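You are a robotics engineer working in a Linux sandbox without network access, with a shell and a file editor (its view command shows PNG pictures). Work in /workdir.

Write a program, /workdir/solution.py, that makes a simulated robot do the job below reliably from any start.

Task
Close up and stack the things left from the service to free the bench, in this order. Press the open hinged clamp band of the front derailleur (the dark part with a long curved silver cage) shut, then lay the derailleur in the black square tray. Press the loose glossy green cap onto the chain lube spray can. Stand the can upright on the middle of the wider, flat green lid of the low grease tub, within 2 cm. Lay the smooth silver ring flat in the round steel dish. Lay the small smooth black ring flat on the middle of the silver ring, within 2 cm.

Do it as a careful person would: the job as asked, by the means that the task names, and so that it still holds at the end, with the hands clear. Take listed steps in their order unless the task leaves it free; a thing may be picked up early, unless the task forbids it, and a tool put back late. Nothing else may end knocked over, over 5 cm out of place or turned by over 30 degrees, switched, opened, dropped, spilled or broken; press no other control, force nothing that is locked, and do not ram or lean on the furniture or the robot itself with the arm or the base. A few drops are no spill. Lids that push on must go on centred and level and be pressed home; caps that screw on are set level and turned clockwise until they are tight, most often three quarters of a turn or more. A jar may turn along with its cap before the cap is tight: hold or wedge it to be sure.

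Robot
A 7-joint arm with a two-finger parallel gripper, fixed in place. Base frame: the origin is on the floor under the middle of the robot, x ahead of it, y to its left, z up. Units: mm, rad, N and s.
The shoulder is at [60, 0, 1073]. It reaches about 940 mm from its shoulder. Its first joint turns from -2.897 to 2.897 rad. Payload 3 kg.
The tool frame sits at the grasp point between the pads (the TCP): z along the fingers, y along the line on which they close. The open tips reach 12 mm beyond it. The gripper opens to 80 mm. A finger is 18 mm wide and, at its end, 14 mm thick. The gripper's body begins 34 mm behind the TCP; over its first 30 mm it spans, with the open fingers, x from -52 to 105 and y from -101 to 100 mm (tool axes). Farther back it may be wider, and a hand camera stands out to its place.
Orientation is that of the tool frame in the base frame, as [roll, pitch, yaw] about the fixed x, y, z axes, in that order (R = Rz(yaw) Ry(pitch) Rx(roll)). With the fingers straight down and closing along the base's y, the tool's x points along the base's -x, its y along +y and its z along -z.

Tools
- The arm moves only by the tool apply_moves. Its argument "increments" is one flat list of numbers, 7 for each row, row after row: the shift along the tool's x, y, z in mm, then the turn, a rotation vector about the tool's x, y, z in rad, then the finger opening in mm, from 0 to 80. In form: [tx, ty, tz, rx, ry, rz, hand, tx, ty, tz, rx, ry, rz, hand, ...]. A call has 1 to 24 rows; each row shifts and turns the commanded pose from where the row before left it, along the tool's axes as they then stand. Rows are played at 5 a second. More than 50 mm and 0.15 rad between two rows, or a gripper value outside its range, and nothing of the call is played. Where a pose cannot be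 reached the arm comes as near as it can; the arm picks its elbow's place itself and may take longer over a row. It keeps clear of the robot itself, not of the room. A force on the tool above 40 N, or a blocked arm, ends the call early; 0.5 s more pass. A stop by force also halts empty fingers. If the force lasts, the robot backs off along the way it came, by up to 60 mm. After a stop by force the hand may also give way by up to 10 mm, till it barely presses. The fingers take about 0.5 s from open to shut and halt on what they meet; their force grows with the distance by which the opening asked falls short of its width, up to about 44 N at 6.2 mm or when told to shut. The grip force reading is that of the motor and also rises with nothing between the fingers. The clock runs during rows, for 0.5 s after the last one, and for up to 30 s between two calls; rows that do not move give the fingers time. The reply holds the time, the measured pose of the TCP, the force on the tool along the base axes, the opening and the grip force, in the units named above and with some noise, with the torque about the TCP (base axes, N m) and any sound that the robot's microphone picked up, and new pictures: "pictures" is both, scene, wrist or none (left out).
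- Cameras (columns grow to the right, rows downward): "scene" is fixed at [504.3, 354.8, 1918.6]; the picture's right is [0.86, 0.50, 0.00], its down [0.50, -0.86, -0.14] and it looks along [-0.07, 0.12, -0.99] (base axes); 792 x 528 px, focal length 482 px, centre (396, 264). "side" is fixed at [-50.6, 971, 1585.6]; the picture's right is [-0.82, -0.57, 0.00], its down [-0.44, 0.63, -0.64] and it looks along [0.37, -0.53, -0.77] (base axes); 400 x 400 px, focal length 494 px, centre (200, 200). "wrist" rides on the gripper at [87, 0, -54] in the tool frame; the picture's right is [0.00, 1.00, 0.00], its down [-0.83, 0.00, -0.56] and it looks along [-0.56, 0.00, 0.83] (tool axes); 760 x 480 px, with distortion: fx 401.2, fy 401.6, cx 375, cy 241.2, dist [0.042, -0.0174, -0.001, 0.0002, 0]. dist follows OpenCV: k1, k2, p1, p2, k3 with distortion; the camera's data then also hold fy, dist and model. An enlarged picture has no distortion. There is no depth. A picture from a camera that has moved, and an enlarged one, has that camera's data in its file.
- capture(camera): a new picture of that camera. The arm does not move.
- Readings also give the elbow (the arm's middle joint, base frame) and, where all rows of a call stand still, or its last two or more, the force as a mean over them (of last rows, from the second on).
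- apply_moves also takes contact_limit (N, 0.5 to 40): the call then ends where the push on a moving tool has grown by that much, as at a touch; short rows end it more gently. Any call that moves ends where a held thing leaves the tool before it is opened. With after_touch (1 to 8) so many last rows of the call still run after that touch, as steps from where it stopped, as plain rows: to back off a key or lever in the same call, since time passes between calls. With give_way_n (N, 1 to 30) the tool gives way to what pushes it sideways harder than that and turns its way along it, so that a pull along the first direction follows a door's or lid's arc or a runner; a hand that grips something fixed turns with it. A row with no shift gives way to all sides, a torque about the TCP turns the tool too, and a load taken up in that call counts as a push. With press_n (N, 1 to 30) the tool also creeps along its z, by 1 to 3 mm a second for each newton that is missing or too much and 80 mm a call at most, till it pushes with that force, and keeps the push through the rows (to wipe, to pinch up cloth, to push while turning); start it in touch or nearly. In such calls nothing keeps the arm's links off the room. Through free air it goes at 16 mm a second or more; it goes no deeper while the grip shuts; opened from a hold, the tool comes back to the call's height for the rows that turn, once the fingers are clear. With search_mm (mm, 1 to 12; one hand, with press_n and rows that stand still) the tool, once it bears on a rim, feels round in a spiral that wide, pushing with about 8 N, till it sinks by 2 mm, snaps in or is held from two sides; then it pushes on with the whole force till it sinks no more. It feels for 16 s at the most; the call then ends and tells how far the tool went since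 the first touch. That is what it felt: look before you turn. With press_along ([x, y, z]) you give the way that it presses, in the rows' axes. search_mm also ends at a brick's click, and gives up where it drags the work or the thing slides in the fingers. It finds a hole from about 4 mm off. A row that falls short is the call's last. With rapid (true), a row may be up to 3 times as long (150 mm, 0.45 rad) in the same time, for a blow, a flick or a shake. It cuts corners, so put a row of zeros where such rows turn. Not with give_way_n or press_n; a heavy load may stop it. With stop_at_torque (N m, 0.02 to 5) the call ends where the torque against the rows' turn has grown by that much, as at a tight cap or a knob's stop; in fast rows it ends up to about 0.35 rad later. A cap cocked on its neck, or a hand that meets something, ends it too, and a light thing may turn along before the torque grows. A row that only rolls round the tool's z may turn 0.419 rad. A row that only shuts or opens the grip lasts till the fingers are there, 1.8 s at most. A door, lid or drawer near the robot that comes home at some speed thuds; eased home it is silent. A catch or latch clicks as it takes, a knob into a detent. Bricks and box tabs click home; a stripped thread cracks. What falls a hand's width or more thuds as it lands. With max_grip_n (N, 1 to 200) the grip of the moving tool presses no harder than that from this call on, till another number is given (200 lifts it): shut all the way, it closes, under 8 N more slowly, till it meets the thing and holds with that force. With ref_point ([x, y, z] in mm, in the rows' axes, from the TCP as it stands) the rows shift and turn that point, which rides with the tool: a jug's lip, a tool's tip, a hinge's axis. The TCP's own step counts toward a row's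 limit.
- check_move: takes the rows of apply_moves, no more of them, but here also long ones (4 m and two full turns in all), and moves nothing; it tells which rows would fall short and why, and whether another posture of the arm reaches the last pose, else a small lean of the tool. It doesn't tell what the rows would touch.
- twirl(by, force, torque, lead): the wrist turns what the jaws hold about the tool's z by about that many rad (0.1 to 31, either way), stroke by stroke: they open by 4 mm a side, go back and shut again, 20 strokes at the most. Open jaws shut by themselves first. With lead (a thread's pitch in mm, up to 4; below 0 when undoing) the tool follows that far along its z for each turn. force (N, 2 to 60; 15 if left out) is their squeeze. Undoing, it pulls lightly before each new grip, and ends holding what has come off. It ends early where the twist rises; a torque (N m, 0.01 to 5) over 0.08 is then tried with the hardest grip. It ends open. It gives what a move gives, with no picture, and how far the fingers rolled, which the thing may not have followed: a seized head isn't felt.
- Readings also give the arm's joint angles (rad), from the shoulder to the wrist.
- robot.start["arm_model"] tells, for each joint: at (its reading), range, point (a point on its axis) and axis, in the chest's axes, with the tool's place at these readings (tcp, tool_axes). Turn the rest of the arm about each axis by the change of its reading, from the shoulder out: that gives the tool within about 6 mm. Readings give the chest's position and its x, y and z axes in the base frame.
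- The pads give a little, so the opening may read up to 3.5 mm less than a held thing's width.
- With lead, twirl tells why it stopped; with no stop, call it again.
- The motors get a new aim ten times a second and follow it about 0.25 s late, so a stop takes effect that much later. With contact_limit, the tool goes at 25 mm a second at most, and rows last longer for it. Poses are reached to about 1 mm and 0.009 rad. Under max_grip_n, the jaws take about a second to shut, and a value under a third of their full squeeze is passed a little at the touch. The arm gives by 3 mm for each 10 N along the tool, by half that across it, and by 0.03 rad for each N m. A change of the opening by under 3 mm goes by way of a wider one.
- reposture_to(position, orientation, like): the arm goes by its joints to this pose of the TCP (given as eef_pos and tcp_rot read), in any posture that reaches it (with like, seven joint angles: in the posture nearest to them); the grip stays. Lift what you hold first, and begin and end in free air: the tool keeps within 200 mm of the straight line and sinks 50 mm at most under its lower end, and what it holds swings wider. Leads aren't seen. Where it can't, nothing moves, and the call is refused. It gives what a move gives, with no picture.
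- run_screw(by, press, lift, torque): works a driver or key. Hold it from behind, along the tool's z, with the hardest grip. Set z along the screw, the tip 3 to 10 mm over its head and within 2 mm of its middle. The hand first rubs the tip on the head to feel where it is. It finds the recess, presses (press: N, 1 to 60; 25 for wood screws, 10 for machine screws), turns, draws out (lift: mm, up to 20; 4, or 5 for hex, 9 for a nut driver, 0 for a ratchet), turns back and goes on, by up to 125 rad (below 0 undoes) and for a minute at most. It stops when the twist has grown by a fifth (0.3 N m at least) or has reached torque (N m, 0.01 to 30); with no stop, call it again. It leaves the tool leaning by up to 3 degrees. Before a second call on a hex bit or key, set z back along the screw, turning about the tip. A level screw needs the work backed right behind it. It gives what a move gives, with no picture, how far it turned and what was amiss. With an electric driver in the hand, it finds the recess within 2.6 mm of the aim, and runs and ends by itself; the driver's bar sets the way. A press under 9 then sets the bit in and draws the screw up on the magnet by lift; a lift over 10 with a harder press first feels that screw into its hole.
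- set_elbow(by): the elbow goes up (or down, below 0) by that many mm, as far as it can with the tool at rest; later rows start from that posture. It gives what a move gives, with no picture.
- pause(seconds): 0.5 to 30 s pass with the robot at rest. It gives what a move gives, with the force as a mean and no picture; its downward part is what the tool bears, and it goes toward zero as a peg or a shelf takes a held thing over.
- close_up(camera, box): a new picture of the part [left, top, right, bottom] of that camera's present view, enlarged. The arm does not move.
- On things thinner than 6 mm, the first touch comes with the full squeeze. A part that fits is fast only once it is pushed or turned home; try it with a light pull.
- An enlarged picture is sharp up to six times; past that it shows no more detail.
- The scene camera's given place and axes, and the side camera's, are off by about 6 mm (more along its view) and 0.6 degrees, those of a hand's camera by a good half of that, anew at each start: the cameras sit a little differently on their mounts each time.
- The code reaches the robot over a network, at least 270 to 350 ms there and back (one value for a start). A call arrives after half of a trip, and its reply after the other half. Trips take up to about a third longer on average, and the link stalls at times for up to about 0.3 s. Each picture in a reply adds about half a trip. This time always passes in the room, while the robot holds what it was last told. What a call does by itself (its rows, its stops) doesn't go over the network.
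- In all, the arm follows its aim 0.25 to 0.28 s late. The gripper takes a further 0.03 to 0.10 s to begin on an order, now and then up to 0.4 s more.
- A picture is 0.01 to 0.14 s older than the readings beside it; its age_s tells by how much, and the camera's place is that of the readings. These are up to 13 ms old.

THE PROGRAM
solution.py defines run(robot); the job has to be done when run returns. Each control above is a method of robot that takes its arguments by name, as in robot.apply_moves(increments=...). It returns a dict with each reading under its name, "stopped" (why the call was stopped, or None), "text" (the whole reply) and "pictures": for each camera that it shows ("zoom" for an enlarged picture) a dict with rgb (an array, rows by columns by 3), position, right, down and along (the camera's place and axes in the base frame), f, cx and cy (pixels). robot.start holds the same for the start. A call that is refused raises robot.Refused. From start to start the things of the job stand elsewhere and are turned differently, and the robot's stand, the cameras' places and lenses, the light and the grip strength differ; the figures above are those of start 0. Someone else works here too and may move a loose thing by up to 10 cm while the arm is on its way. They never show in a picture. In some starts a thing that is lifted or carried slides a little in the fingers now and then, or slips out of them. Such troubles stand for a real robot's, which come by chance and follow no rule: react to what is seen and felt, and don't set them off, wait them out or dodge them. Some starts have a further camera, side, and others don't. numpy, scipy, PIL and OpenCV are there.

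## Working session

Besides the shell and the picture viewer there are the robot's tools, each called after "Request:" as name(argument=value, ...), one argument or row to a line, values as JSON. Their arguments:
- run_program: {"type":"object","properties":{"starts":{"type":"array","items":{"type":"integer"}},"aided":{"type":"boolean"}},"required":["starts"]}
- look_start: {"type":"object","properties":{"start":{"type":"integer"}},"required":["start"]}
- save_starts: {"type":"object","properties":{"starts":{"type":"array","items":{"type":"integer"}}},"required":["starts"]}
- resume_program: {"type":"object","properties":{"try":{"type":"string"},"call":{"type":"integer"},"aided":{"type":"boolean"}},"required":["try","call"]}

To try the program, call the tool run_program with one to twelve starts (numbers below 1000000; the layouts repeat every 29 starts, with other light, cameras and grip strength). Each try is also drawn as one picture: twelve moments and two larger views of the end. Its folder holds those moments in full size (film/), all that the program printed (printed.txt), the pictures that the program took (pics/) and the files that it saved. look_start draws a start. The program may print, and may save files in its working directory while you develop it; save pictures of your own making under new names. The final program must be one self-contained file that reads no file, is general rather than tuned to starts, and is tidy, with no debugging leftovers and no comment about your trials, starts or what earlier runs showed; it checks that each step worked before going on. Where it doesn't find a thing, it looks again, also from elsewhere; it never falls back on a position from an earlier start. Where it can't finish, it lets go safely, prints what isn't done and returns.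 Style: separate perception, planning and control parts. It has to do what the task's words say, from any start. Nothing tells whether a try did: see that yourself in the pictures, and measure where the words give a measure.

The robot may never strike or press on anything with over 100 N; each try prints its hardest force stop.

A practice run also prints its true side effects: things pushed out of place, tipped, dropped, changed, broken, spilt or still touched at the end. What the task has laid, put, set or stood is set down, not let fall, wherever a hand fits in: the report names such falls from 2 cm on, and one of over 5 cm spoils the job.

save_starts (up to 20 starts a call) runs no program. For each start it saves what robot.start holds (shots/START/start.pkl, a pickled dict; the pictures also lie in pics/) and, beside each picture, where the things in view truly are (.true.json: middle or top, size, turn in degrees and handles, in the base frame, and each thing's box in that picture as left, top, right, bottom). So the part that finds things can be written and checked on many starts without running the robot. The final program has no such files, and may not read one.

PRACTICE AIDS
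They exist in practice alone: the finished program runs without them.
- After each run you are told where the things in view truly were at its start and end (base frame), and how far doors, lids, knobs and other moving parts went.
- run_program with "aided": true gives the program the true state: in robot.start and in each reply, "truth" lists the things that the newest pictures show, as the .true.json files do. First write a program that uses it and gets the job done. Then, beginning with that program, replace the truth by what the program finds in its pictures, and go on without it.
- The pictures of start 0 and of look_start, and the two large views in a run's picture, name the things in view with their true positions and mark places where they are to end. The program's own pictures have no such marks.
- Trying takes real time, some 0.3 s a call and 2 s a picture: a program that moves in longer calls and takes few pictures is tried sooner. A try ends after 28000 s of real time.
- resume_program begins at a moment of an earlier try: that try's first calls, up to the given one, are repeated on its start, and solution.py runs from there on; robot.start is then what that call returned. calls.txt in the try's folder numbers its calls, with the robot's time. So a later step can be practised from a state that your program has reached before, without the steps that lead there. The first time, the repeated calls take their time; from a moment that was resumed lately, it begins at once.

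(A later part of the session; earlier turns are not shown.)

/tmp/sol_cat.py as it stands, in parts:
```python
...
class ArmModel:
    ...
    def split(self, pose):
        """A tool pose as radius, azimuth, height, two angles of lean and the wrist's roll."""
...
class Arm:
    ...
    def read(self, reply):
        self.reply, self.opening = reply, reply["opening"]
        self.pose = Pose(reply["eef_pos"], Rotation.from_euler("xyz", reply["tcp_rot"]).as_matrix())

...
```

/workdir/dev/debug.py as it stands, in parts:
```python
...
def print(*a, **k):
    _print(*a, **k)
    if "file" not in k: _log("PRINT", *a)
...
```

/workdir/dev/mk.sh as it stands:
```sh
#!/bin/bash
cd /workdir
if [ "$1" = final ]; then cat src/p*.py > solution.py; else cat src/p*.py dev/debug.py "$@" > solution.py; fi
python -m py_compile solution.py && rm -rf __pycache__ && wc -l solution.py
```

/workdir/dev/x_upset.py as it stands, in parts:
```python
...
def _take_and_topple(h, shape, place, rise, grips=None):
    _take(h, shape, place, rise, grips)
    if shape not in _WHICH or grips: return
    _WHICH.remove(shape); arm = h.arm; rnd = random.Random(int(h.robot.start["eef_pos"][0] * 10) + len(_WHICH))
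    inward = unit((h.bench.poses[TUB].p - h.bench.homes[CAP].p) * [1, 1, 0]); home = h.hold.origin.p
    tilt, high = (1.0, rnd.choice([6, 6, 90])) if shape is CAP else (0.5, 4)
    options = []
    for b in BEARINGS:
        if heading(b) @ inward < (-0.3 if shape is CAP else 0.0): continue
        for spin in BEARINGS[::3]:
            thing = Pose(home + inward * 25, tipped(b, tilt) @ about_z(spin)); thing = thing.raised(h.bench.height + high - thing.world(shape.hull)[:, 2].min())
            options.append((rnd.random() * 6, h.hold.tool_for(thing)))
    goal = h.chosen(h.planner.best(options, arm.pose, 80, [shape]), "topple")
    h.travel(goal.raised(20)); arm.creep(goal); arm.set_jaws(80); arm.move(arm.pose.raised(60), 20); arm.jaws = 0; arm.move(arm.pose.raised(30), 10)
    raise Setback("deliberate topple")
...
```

Request:
run_program(
  starts=[12],
  aided=true,
)

```text
start 12: the program ran to its end; ended at 377 s after 155 calls; force stops 0; side effects: none; picture: runs/022_start12/film.png
truly, at the start (base frame, mm): derailleur clamp band middle [598.0, 232.0, 798.0], turned to 100.0 degrees (shut 0.0, open 100.0); front derailleur middle [642.0, 234.0, 778.0], turned -50.0 degrees; gear tray top [834.0, 81.0, 763.0], turned -47.0 degrees; chain lube can middle [182.0, 687.0, 841.0], turned 140.0 degrees; grease tub lid middle [343.0, 499.0, 802.0], turned -45.0 degrees; headset cup middle [576.0, 281.0, 766.0], turned -36.0 degrees; parts dish top [406.0, 307.0, 774.0], turned 40.0 degrees; headset spacer middle [538.0, 173.0, 765.0], turned 50.0 degrees; derailleur cage middle [653.0, 198.0, 802.0], slid to -0.0 (shut 0.0, open 12.0); steel parts dish middle [406.0, 307.0, 781.0], turned 40.0 degrees; jockey wheel middle [757.0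, 66.0, 767.0], turned 53.0 degrees; derailleur cable arm middle [726.0, 262.0, 798.0], turned to -0.0 degrees (shut 0.0, open 25.0); jockey wheel middle [809.0, 19.0, 767.0], turned 73.0 degrees
truly, at the end (base frame, mm): derailleur clamp band middle [598.0, 232.0, 798.0], turned to 100.0 degrees (shut 0.0, open 100.0); front derailleur middle [642.0, 234.0, 778.0], turned -50.0 degrees; gear tray top [834.0, 81.0, 763.0], turned -47.0 degrees; chain lube can middle [343.0, 500.0, 890.0], turned 96.0 degrees; grease tub lid middle [343.0, 499.0, 802.0], turned -45.0 degrees; headset cup middle [576.0, 281.0, 766.0], turned -36.0 degrees; parts dish top [406.0, 307.0, 774.0], turned 40.0 degrees; headset spacer middle [538.0, 173.0, 765.0], turned 50.0 degrees; lid middle [343.0, 500.0, 962.0], turned -32.0 degrees; grease tub middle [343.0, 499.0, 782.0], turned -45.0 degrees; tyre lever middle [450.0, 608.0, 764.0], turned 39.0 degrees; tyre lever middle [428.0, 638.0, 764.0], turned 46.0 degrees; tyre lever middle [406.0, 668.0, 764.0], turned 53.0 degrees; bell lever middle [324.0, 703.0, 777.0], turned to -0.0 degrees (shut 0.0, open 20.0); steel parts dish middle [406.0, 307.0, 781.0], turned 40.0 degrees; left pedal middle [566.0, 467.0, 772.0], turned -33.0 degrees
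truly, parts that move: derailleur clamp band turns from 0 (shut) to 100 (open) degrees: 100 at the start, 100 to 100 on the way, 100 at the end; derailleur cage slides from 0 (shut) to 12 (open) mm: -0 at the start, -0 to -0 on the way, -0 at the end; derailleur cable arm turns from 0 (shut) to 25 (open) degrees: -0 at the start, -0 to -0 on the way, -0 at the end; left pedal spindle turns from 0 (shut) to 360 (open) degrees: -0 at the start, -0 to -0 on the way, -0 at the end; bell lever turns from 0 (shut) to 20 (open) degrees: -0 at the start, -0 to -0 on the way, -0 at the end; right pedal spindle turns from 0 (shut) to 360 (open) degrees: -0 at the start, -0 to -0 on the way, -0 at the end; lamp key slides from 0 (shut) to 2 (open) mm: -0 at the start, -0 to -0 on the way, -0 at the end
press the cap onto the can: deliberate topple
stand the can on the grease tub: deliberate topple
All steps are done.
```

```bash
cd /workdir && cat > dev/ups.py <<'E'
import sys,glob,re
for f in sorted(glob.glob(f'/workdir/runs/{sys.argv[1]}*/log.txt')):
    L=open(f).read().splitlines(); print('==',f.split('/')[-2]); on=False; last=None
    for l in L:
        if 'PRINT' in l: on=True
        if not on: continue
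        l=re.sub(r' q \[.*?\]','',l); l=re.sub(r' +',' ',l)
        if 'seen' in l and ('cap' in l):
            key=re.sub(r'^ \d+','',l)[:45]
            if key!=last: print(l[:120])
            last=key
        elif 'PRINT' in l or 'STOP' in l or ('TRUTH-MOVED' in l and ' lid ' not in l and 'lube can' not in l): print(l[:170])
        elif len(sys.argv)>2 and 'HELD' in l: print(l[:170])
E
python dev/ups.py 022 held | head -70
```

```text
== 022_start12
 68 PRINT press the cap onto the can: deliberate topple
 69 #40 pause 0 t103 [291.6 420.5 979.5] F [0.5 0.2 0.7] op 0.1 | HELD true-tool [-200 36 168] true-belief [-172 73 -187] tilt 90/57
 78 seen green cap [127.4 473.3 793.0] yaw 109 tilt 90 match 0.99 share 1.00 err [7.4 -19.7]
 88 seen green cap [126.9 471.0 793.0] yaw 109 tilt 90 match 0.94 share 1.00 err [6.9 -22.0]
 111 seen green cap [127.7 470.8 793.0] yaw 108 tilt 90 match 0.95 share 1.00 err [7.7 -22.2]
 116 #57 apply 6 t164 [116.1 504.8 812.4] F [-0.6 -0.1 0.0] op 64.0 | HELD true-tool [-10 -0 7] true-belief [-1 1 -0] tilt 90/90
 119 #58 apply 3 t167 [116.5 504.8 859.1] F [0.2 0.4 0.0] op 64.0 | HELD true-tool [-10 0 7] true-belief [0 1 -1] tilt 90/90
 123 #59 apply 24 t172 [255.8 395.6 860.5] F [-0.7 0.3 -0.5] op 64.0 | HELD true-tool [-10 1 8] true-belief [1 -1 0] tilt 23/23
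 124 #60 apply 4 t174 [261.4 388.2 860.4] F [0.2 0.0 0.3] op 64.0 | HELD true-tool [-10 0 7] true-belief [1 -0 0] tilt 20/20
 125 #61 apply 2 t175 [262.1 389.3 834.9] F [0.1 1.3 -0.9] op 64.0 | HELD true-tool [-10 0 7] true-belief [1 -0 1] tilt 20/20
 126 #62 apply 4 7.0 t177 [261.6 388.6 818.7] F [0.6 -0.8 -0.9] op 64.0 | HELD true-tool [-10 1 7] true-belief [0 -1 1] tilt 20/20
 128 #63 apply 17 4.0 t180 [261.8 388.5 804.7] F [-1.1 0.3 1.0] op 64.0 touch | HELD true-tool [-9 -1 7] true-belief [1 0 1] tilt 20/20
 137 seen green cap [267.1 387.5 760.5] yaw 0 tilt 0 match 0.97 share 1.00 err [0.1 0.5]
 149 seen green cap [266.9 387.3 760.5] yaw 0 tilt 0 match 0.98 share 1.00 err [-0.1 0.3]
 159 seen green cap [267.0 387.6 760.5] yaw 0 tilt 0 match 0.95 share 1.00 err [-0.0 0.6]
 164 #84 apply 6 t235 [266.8 387.9 798.7] F [-0.5 -0.2 -0.7] op 65.2 | HELD true-tool [1 -0 1] true-belief [0 -1 -1] tilt 0/0
 167 #85 apply 11 t238 [267.8 387.1 970.8] F [0.5 0.3 -0.3] op 65.2 | HELD true-tool [1 1 1] true-belief [-1 -1 -1] tilt 0/0
 170 #86 apply 23 t244 [176.0 706.8 973.6] F [0.9 -0.4 0.8] op 65.2 | HELD true-tool [1 0 1] true-belief [-0 -0 -1] tilt 0/0
 171 #87 apply 1 t245 [178.2 707.8 961.7] F [-0.8 -0.1 0.1] op 65.2 | HELD true-tool [1 0 1] true-belief [-0 -0 -1] tilt 0/0
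 174 #89 apply 1 t248 [177.0 707.2 970.1] F [0.4 0.7 -0.1] op 65.2 | HELD true-tool [0 0 0] true-belief [-0 0 -0] tilt 0/0
 175 #90 apply 2 t249 [182.2 689.0 972.5] F [-0.8 -1.7 0.3] op 65.2 | HELD true-tool [1 0 1] true-belief [-0 -1 -1] tilt 0/0
 176 #91 apply 1 t250 [182.3 689.3 962.2] F [1.0 1.0 0.8] op 65.2 | HELD true-tool [0 -1 0] true-belief [1 0 -1] tilt 1/1
 177 #92 apply 2 7.0 t252 [181.4 688.7 954.8] F [0.5 0.6 -0.8] op 65.2 | HELD true-tool [1 -0 1] true-belief [0 -0 -1] tilt 0/0
 178 #93 pause 0 t254 [181.7 688.7 954.9] F [-0.5 0.0 -0.2] op 65.2 | HELD true-tool [1 -0 1] true-belief [0 -0 -1] tilt 0/0
 180 #94 apply 7 7.0 t257 [182.8 688.5 924.6] F [-0.6 -0.1 -0.5] op 65.2 | HELD true-tool [0 -0 1] true-belief [0 -0 -1] tilt 0/0
 180 #95 apply 1 7.0 t258 [183.0 688.5 925.2] F [-0.7 -0.4 -0.2] op 65.2 | HELD true-tool [0 0 0] true-belief [-0 -0 -1] tilt 0/0
 181 #96 apply 1 7.0 t259 [181.4 689.1 926.6] F [0.6 -0.5 0.4] op 65.2 | HELD true-tool [1 -0 1] true-belief [0 -1 -1] tilt 0/0
 183 #97 apply 17 4.0 t262 [181.9 688.6 914.8] F [0.1 -0.9 0.3] op 65.2 touch | HELD true-tool [0 0 1] true-belief [-0 -0 -1] tilt 0/0
 185 #98 apply 17 15.0 t265 [181.9 689.4 913.5] F [0.5 -0.5 0.0] op 65.2 touch heard: snap | HELD true-tool [0 0 1] true-belief [-0 -0 -1] tilt 0/0
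 193 seen capped spray can [182.4 688.4 760.5] yaw 0 tilt 0 match 0.87 share 1.00 err [0.4 0.4]
 201 seen capped spray can [182.2 688.2 760.5] yaw 0 tilt 0 match 0.85 share 1.00 err [0.2 0.2]
 205 seen capped spray can [182.5 688.2 760.5] yaw 0 tilt 0 match 0.88 share 1.00 err [0.5 0.2]
 209 #120 apply 6 t304 [183.3 688.0 928.1] F [-0.9 0.5 -2.6] op 65.3 | HELD true-tool [-1 0 73] true-belief [-0 0 -1] tilt 0/0
 210 #121 apply 3 t305 [183.7 687.7 967.3] F [-0.3 -0.7 -2.4] op 65.3 | HELD true-tool [-1 0 73] true-belief [-1 0 -1] tilt 0/0
 212 #122 apply 9 t308 [268.8 688.9 967.3] F [-0.5 -0.7 -2.8] op 65.3 | HELD true-tool [-1 0 73] true-belief [-1 0 -1] tilt 29/29
 214 #123 apply 3 t310 [268.5 688.8 934.5] F [0.5 -0.3 -3.2] op 65.3 | HELD true-tool [-1 0 73] true-belief [-0 0 -0] tilt 29/29
 215 #124 apply 5 7.0 t311 [268.5 688.1 913.1] F [-1.1 -0.9 -4.3] op 65.3 | HELD true-tool [-1 0 73] true-belief [-0 1 -1] tilt 29/29
 216 #125 apply 3 t313 [269.1 688.3 914.0] F [0.7 0.1 0.3] op 79.6 | HELD true-tool [-1 -4 75] true-belief [2 -1 -5] tilt 30/29
 217 #126 apply 5 t315 [268.9 688.8 974.2] F [0.1 0.6 -0.7] op 79.6 | HELD true-tool [-0 2 151] true-belief [-38 10 -69] tilt 1/28
 218 #127 apply 5 t317 [268.4 687.8 1004.0] F [0.2 0.8 -0.4] op 0.0 | HELD true-tool [-0 -11 179] true-belief [-40 11 -100] tilt 0/28
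 218 PRINT stand the can on the grease tub: deliberate topple
 219 #128 pause 0 t320 [268.1 688.0 1004.1] F [0.4 0.1 -0.1] op 0.0 | HELD true-tool [-0 -12 179] true-belief [-39 10 -100] tilt 0/28
 223 seen capped spray can [196.7 708.4 760.5] yaw 0 tilt 0 match 0.92 share 1.00 err [0.7 0.4]
 236 seen capped spray can [196.4 708.3 760.5] yaw 0 tilt 0 match 0.83 share 1.00 err [0.4 0.3]
 241 seen capped spray can [196.2 708.4 760.5] yaw 0 tilt 0 match 0.89 share 1.00 err [0.2 0.4]
 246 #143 apply 6 t354 [196.4 707.7 928.7] F [0.1 -0.2 -2.9] op 65.6 | HELD true-tool [-0 1 73] true-belief [-1 -0 -0] tilt 0/0
 247 #144 apply 4 t356 [196.1 707.8 985.1] F [-0.6 0.7 -2.5] op 65.6 | HELD true-tool [-0 0 73] true-belief [-0 -0 -1] tilt 0/0
 249 #145 apply 18 t360 [343.7 499.6 984.5] F [-0.2 -0.9 -3.4] op 65.6 | HELD true-tool [-0 -0 74] true-belief [-0 -0 -1] tilt 0/0
 250 #146 apply 1 t361 [343.0 498.5 985.5] F [-0.4 0.0 -3.2] op 65.6 | HELD true-tool [-0 0 73] true-belief [-0 0 -1] tilt 0/0
 253 #148 apply 1 t364 [343.0 498.5 984.3] F [0.7 0.4 -2.6] op 65.6 | HELD true-tool [-0 0 73] true-belief [0 -0 -1] tilt 0/0
 254 #149 apply 3 7.0 t365 [343.6 498.8 975.1] F [0.0 1.0 -2.6] op 65.6 | HELD true-tool [-1 1 73] true-belief [-1 1 -1] tilt 0/0
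 256 #150 apply 17 4.0 t368 [343.8 498.8 963.3] F [-0.1 0.1 -2.3] op 65.6 touch | HELD true-tool [-1 1 73] true-belief [0 1 -1] tilt 0/0
 260 seen capped spray can [343.4 500.0 809.5] yaw 0 tilt 0 match 0.89 share 1.00 err [0.4 -0.0]
 261 PRINT All steps are done.
```

```bash
cd /workdir && sed -i 's/else (0.5, 4)/else (0.85, 4)/' dev/x_upset.py && dev/mk.sh dev/x_upset.py
```

```text
1835 solution.py
```

Request:
run_program(
  starts=[24,19,5],
  aided=true,
)

```text
start 24: the program ran to its end; ended at 265 s after 112 calls; force stops 0; side effects: lubricant can tipped; picture: runs/023_start24/film.png
truly, at the start (base frame, mm): derailleur clamp band middle [593.0, 147.0, 798.0], turned to 100.0 degrees (shut 0.0, open 100.0); front derailleur middle [614.0, 186.0, 778.0], turned 11.0 degrees; gear tray top [835.0, 72.0, 763.0], turned -145.0 degrees; chain lube can middle [123.0, 704.0, 841.0], turned -109.0 degrees; grease tub lid middle [272.0, 499.0, 802.0], turned -45.0 degrees; headset cup middle [474.0, 88.0, 766.0], turned 80.0 degrees; parts dish top [396.0, 355.0, 774.0], turned -139.0 degrees; headset spacer middle [351.0, 176.0, 765.0], turned 128.0 degrees; lid middle [191.0, 389.0, 783.0], turned -45.0 degrees; grease tub middle [272.0, 499.0, 782.0], turned -45.0 degrees; steel parts dish middle [396.0, 355.0, 781.0], turned -139.0 degrees
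truly, at the end (base frame, mm): derailleur clamp band middle [593.0, 147.0, 798.0], turned to 100.0 degrees (shut 0.0, open 100.0); front derailleur middle [614.0, 186.0, 778.0], turned 11.0 degrees; gear tray top [835.0, 72.0, 763.0], turned -145.0 degrees; chain lube can middle [200.0, 587.0, 793.0], turned 79.0 degrees; grease tub lid middle [271.0, 497.0, 802.0], turned -44.0 degrees; headset cup middle [474.0, 88.0, 766.0], turned 80.0 degrees; parts dish top [396.0, 355.0, 774.0], turned -139.0 degrees; headset spacer middle [351.0, 176.0, 765.0], turned 128.0 degrees; lid middle [271.0, 574.0, 793.0], turned 79.0 degrees; grease tub middle [271.0, 497.0, 782.0], turned -44.0 degrees; lamp key middle [182.0, 838.0, 790.0], slid to -0.0 (shut 0.0, open 2.0); bicycle lamp middle [192.0, 816.0, 774.0], turned -120.0 degrees; bell lever middle [304.0, 735.0, 777.0], turned to -0.0 degrees (shut 0.0, open 20.0); tyre lever middle [339.0, 666.0, 764.0], turned 53.0 degrees; bicycle bell middle [303.0, 786.0, 782.0], turned 1.0 degrees; tyre lever middle [357.0, 638.0, 764.0], turned 46.0 degrees
truly, parts that move: derailleur clamp band turns from 0 (shut) to 100 (open) degrees: 100 at the start, 100 to 100 on the way, 100 at the end; bell lever turns from 0 (shut) to 20 (open) degrees: -0 at the start, -0 to -0 on the way, -0 at the end; left pedal spindle turns from 0 (shut) to 360 (open) degrees: -0 at the start, -0 to -0 on the way, -0 at the end; right pedal spindle turns from 0 (shut) to 360 (open) degrees: -0 at the start, -0 to -0 on the way, -0 at the end; lamp key slides from 0 (shut) to 2 (open) mm: -0 at the start, -0 to -0 on the way, -0 at the end
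press the cap onto the can: deliberate topple
stand the can on the grease tub: deliberate topple
stand the can on the grease tub: the arm cannot both take and place the capped spray can
stand the can on the grease tub: the arm cannot both take and place the capped spray can
stand the can on the grease tub: the arm cannot both take and place the capped spray can
stand the can on the grease tub: the arm cannot both take and place the capped spray can
stand the can on the grease tub: the arm cannot both take and place the capped spray can
Not done: stand the can on the grease tub

start 19: the program ran to its end; ended at 665 s after 284 calls; force stops 0; side effects: lubricant can tipped; lubricant can on the floor; lubricant can/cap on the floor; picture: runs/023_start19/film.png
truly, at the start (base frame, mm): derailleur clamp band middle [362.0, -510.0, 798.0], turned to 100.0 degrees (shut 0.0, open 100.0); front derailleur middle [394.0, -540.0, 778.0], turned -94.0 degrees; gear tray top [281.0, -726.0, 763.0], turned 54.0 degrees; chain lube can middle [808.0, 127.0, 841.0], turned 178.0 degrees; grease tub lid middle [711.0, -201.0, 802.0], turned -135.0 degrees; headset cup middle [416.0, -402.0, 766.0], turned -96.0 degrees; parts dish top [456.0, -261.0, 774.0], turned 144.0 degrees; headset spacer middle [320.0, -353.0, 765.0], turned -173.0 degrees; lid middle [601.0, -120.0, 783.0], turned -135.0 degrees; steel parts dish middle [456.0, -261.0, 781.0], turned 144.0 degrees; grease tub middle [711.0, -201.0, 782.0], turned -135.0 degrees
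truly, at the end (base frame, mm): derailleur clamp band middle [362.0, -510.0, 798.0], turned to 100.0 degrees (shut 0.0, open 100.0); front derailleur middle [394.0, -540.0, 778.0], turned -94.0 degrees; gear tray top [281.0, -726.0, 763.0], turned 54.0 degrees; chain lube can middle [260.0, 548.0, 33.0], turned 46.0 degrees; grease tub lid middle [711.0, -201.0, 802.0], turned -135.0 degrees; headset cup middle [416.0, -402.0, 766.0], turned -96.0 degrees; parts dish top [456.0, -261.0, 774.0], turned 144.0 degrees; headset spacer middle [320.0, -353.0, 765.0], turned -173.0 degrees
truly, parts that move: derailleur clamp band turns from 0 (shut) to 100 (open) degrees: 100 at the start, 100 to 100 on the way, 100 at the end; bell lever turns from 0 (shut) to 20 (open) degrees: -0 at the start, -0 to -0 on the way, -0 at the end; left pedal spindle turns from 0 (shut) to 360 (open) degrees: -0 at the start, -0 to -0 on the way, -0 at the end; lamp key slides from 0 (shut) to 2 (open) mm: -0 at the start, -0 to -0 on the way, -0 at the end; derailleur cable arm turns from 0 (shut) to 25 (open) degrees: -0 at the start, -0 to -0 on the way, -0 at the end; derailleur cage slides from 0 (shut) to 12 (open) mm: -0 at the start, -0 to -0 on the way, -0 at the end; right pedal spindle turns from 0 (shut) to 360 (open) degrees: -0 at the start, -0 to -0 on the way, -0 at the end; kickstand foot slides from 0 (shut) to 40 (open) mm: 0 at the start, 0 to 0 on the way, 0 at the end
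press the cap onto the can: deliberate topple
press the cap onto the can: the green cap was not where it had just been seen
stand the can on the grease tub: deliberate topple
Stopping: the capped spray can was not found
Not done: stand the can on the grease tub

start 5: the program ran to its end; ended at 445 s after 265 calls; force stops 0; side effects: none; picture: runs/023_start5/film.png
truly, at the start (base frame, mm): derailleur clamp band middle [650.0, 389.0, 798.0], turned to 100.0 degrees (shut 0.0, open 100.0); front derailleur middle [607.0, 376.0, 778.0], turned 145.0 degrees; gear tray top [799.0, 319.0, 763.0], turned -145.0 degrees; chain lube can middle [21.0, 803.0, 841.0], turned 5.0 degrees; grease tub lid middle [237.0, 746.0, 802.0], turned -45.0 degrees; headset cup middle [389.0, 365.0, 766.0], turned -134.0 degrees; parts dish top [341.0, 501.0, 774.0], turned 152.0 degrees; headset spacer middle [497.0, 353.0, 765.0], turned -170.0 degrees; steel parts dish middle [341.0, 501.0, 781.0], turned 152.0 degrees; derailleur cable arm middle [535.0, 327.0, 798.0], turned to -0.0 degrees (shut 0.0, open 25.0); derailleur cage middle [588.0, 407.0, 802.0], slid to -0.0 (shut 0.0, open 12.0)
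truly, at the end (base frame, mm): derailleur clamp band middle [650.0, 389.0, 798.0], turned to 100.0 degrees (shut 0.0, open 100.0); front derailleur middle [607.0, 376.0, 778.0], turned 145.0 degrees; gear tray top [799.0, 319.0, 763.0], turned -145.0 degrees; chain lube can middle [21.0, 803.0, 841.0], turned 5.0 degrees; grease tub lid middle [237.0, 746.0, 802.0], turned -45.0 degrees; headset cup middle [389.0, 365.0, 766.0], turned -134.0 degrees; parts dish top [341.0, 501.0, 774.0], turned 152.0 degrees; headset spacer middle [497.0, 353.0, 765.0], turned -170.0 degrees; grease tub middle [237.0, 746.0, 782.0], turned -45.0 degrees; tyre lever middle [344.0, 856.0, 764.0], turned 39.0 degrees; steel parts dish middle [341.0, 501.0, 781.0], turned 152.0 degrees; tyre lever middle [322.0, 886.0, 764.0], turned 46.0 degrees; tyre lever middle [300.0, 916.0, 764.0], turned 53.0 degrees; bell lever middle [218.0, 950.0, 777.0], turned to -0.0 degrees (shut 0.0, open 20.0); left pedal middle [460.0, 714.0, 772.0], turned -33.0 degrees; bicycle bell middle [239.0, 996.0, 782.0], turned -25.0 degrees
truly, parts that move: derailleur clamp band turns from 0 (shut) to 100 (open) degrees: 100 at the start, 100 to 100 on the way, 100 at the end; derailleur cable arm turns from 0 (shut) to 25 (open) degrees: -0 at the start, -0 to -0 on the way, -0 at the end; derailleur cage slides from 0 (shut) to 12 (open) mm: -0 at the start, -0 to -0 on the way, -0 at the end; left pedal spindle turns from 0 (shut) to 360 (open) degrees: -0 at the start, -0 to -0 on the way, -0 at the end; right pedal spindle turns from 0 (shut) to 360 (open) degrees: -0 at the start, -0 to -0 on the way, -0 at the end; bell lever turns from 0 (shut) to 20 (open) degrees: -0 at the start, -0 to -0 on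 the way, -0 at the end
press the cap onto the can: deliberate topple
press the cap onto the can: the green cap was not where it had just been seen
press the cap onto the can: the green cap was not where it had just been seen
press the cap onto the can: the green cap was not where it had just been seen
press the cap onto the can: the green cap was not where it had just been seen
press the cap onto the can: the green cap was not where it had just been seen
Not done: press the cap onto the can; stand the can on the grease tub
```

```bash
cd /workdir && wc -l src/* && cat dev/mk.sh && cat src/p0_geometry.py
```

```text
  130 src/p0_geometry.py
  718 src/p1_perception.py
  340 src/p2_planning.py
  374 src/p3_control.py
  173 src/p4_job.py
 1735 total
#!/bin/bash
cd /workdir
if [ "$1" = final ]; then cat src/p*.py > solution.py; else cat src/p*.py dev/debug.py "$@" > solution.py; fi
python -m py_compile solution.py && rm -rf __pycache__ && wc -l solution.py
"""Clear a bicycle repair bench: derailleur, spray can with its cap, and two rings.

The file has five parts: geometry, perception, planning, control and the job itself.
Lengths are in mm, angles in rad and forces in N; poses are in the robot's base frame.
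"""
import copy
import math
from collections import namedtuple

import cv2
import numpy as np
from scipy import fft, ndimage
from scipy.optimize import least_squares
from scipy.spatial import cKDTree
from scipy.spatial.transform import Rotation

# ======================================================================================
# Geometry
# ======================================================================================

UP = np.array([0.0, 0.0, 1.0])
BEARINGS = np.radians(np.arange(0, 360, 15))


def unit(v):
    v = np.asarray(v, float)
    return v / np.linalg.norm(v)


def rot(vector):
    return cv2.Rodrigues(np.asarray(vector, float))[0]


def rotvec(matrix):
    return Rotation.from_matrix(matrix).as_rotvec()


def about_z(angle):
    return rot([0.0, 0.0, angle])


def tipped(bearing, tilt):
    """Axes whose z is tilted from the vertical towards the bearing; y stays level."""
    return about_z(bearing) @ rot([0.0, tilt, 0.0])


def heading(angle):
    return np.array([math.cos(angle), math.sin(angle), 0.0])


def wrap(angle):
    return (angle + math.pi) % (2 * math.pi) - math.pi


def swing(a, b):
    """The smallest rotation that takes the unit vector a to b, as a rotation vector."""
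    axis = np.cross(a, b)
    sine = np.linalg.norm(axis)
    if sine < 1e-9:
        return np.zeros(3) if np.dot(a, b) > 0 else math.pi * unit(np.cross(a, [0.6, 0.8, 0.0]))
    return axis / sine * math.atan2(sine, np.dot(a, b))


def circle(radius, z, count):
    a = np.arange(count) * 2 * math.pi / count
    return np.column_stack([radius * np.cos(a), radius * np.sin(a), np.full(count, float(z))])


def lattice(*axes):
    return np.stack(np.meshgrid(*axes, indexing="ij"), -1).reshape(-1, len(axes)).astype(float)


def flat_distance(a, b):
    return math.hypot(a[0] - b[0], a[1] - b[1])


class Pose:
    """A rigid placement: position p and rotation matrix R."""

    def __init__(self, p=(0.0, 0.0, 0.0), R=None):
        self.p = np.array(p, float)
        self.R = np.eye(3) if R is None else np.array(R, float)

    def __matmul__(self, other):
        return Pose(self.p + self.R @ other.p, self.R @ other.R)

    def inverse(self):
        return Pose(-self.R.T @ self.p, self.R.T)

    def world(self, points):
        return np.asarray(points, float) @ self.R.T + self.p

    def local(self, points):
        return (np.asarray(points, float) - self.p) @ self.R

    def shifted(self, by):
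        return Pose(self.p + by, self.R)

    def raised(self, by):
        return self.shifted(UP * by)

    def at_height(self, z):
        return self.raised(z - self.p[2])

    def turned(self, vector, centre):
        turn = rot(vector)
        return Pose(centre + turn @ (self.p - centre), turn @ self.R)

    def gap(self, other):
        """Distance and angle to another pose."""
        return np.linalg.norm(self.p - other.p), np.linalg.norm(rotvec(self.R.T @ other.R))

    @property
    def axis(self):
        return self.R[:, 2]

    @property
    def tilt(self):
        return math.acos(np.clip(self.R[2, 2], -1, 1))

    @property
    def bearing(self):
        """The direction towards which the z axis leans."""
        return math.atan2(self.R[1, 2], self.R[0, 2])

    @property
    def yaw(self):
        return math.atan2(self.R[1, 0], self.R[0, 0])
```

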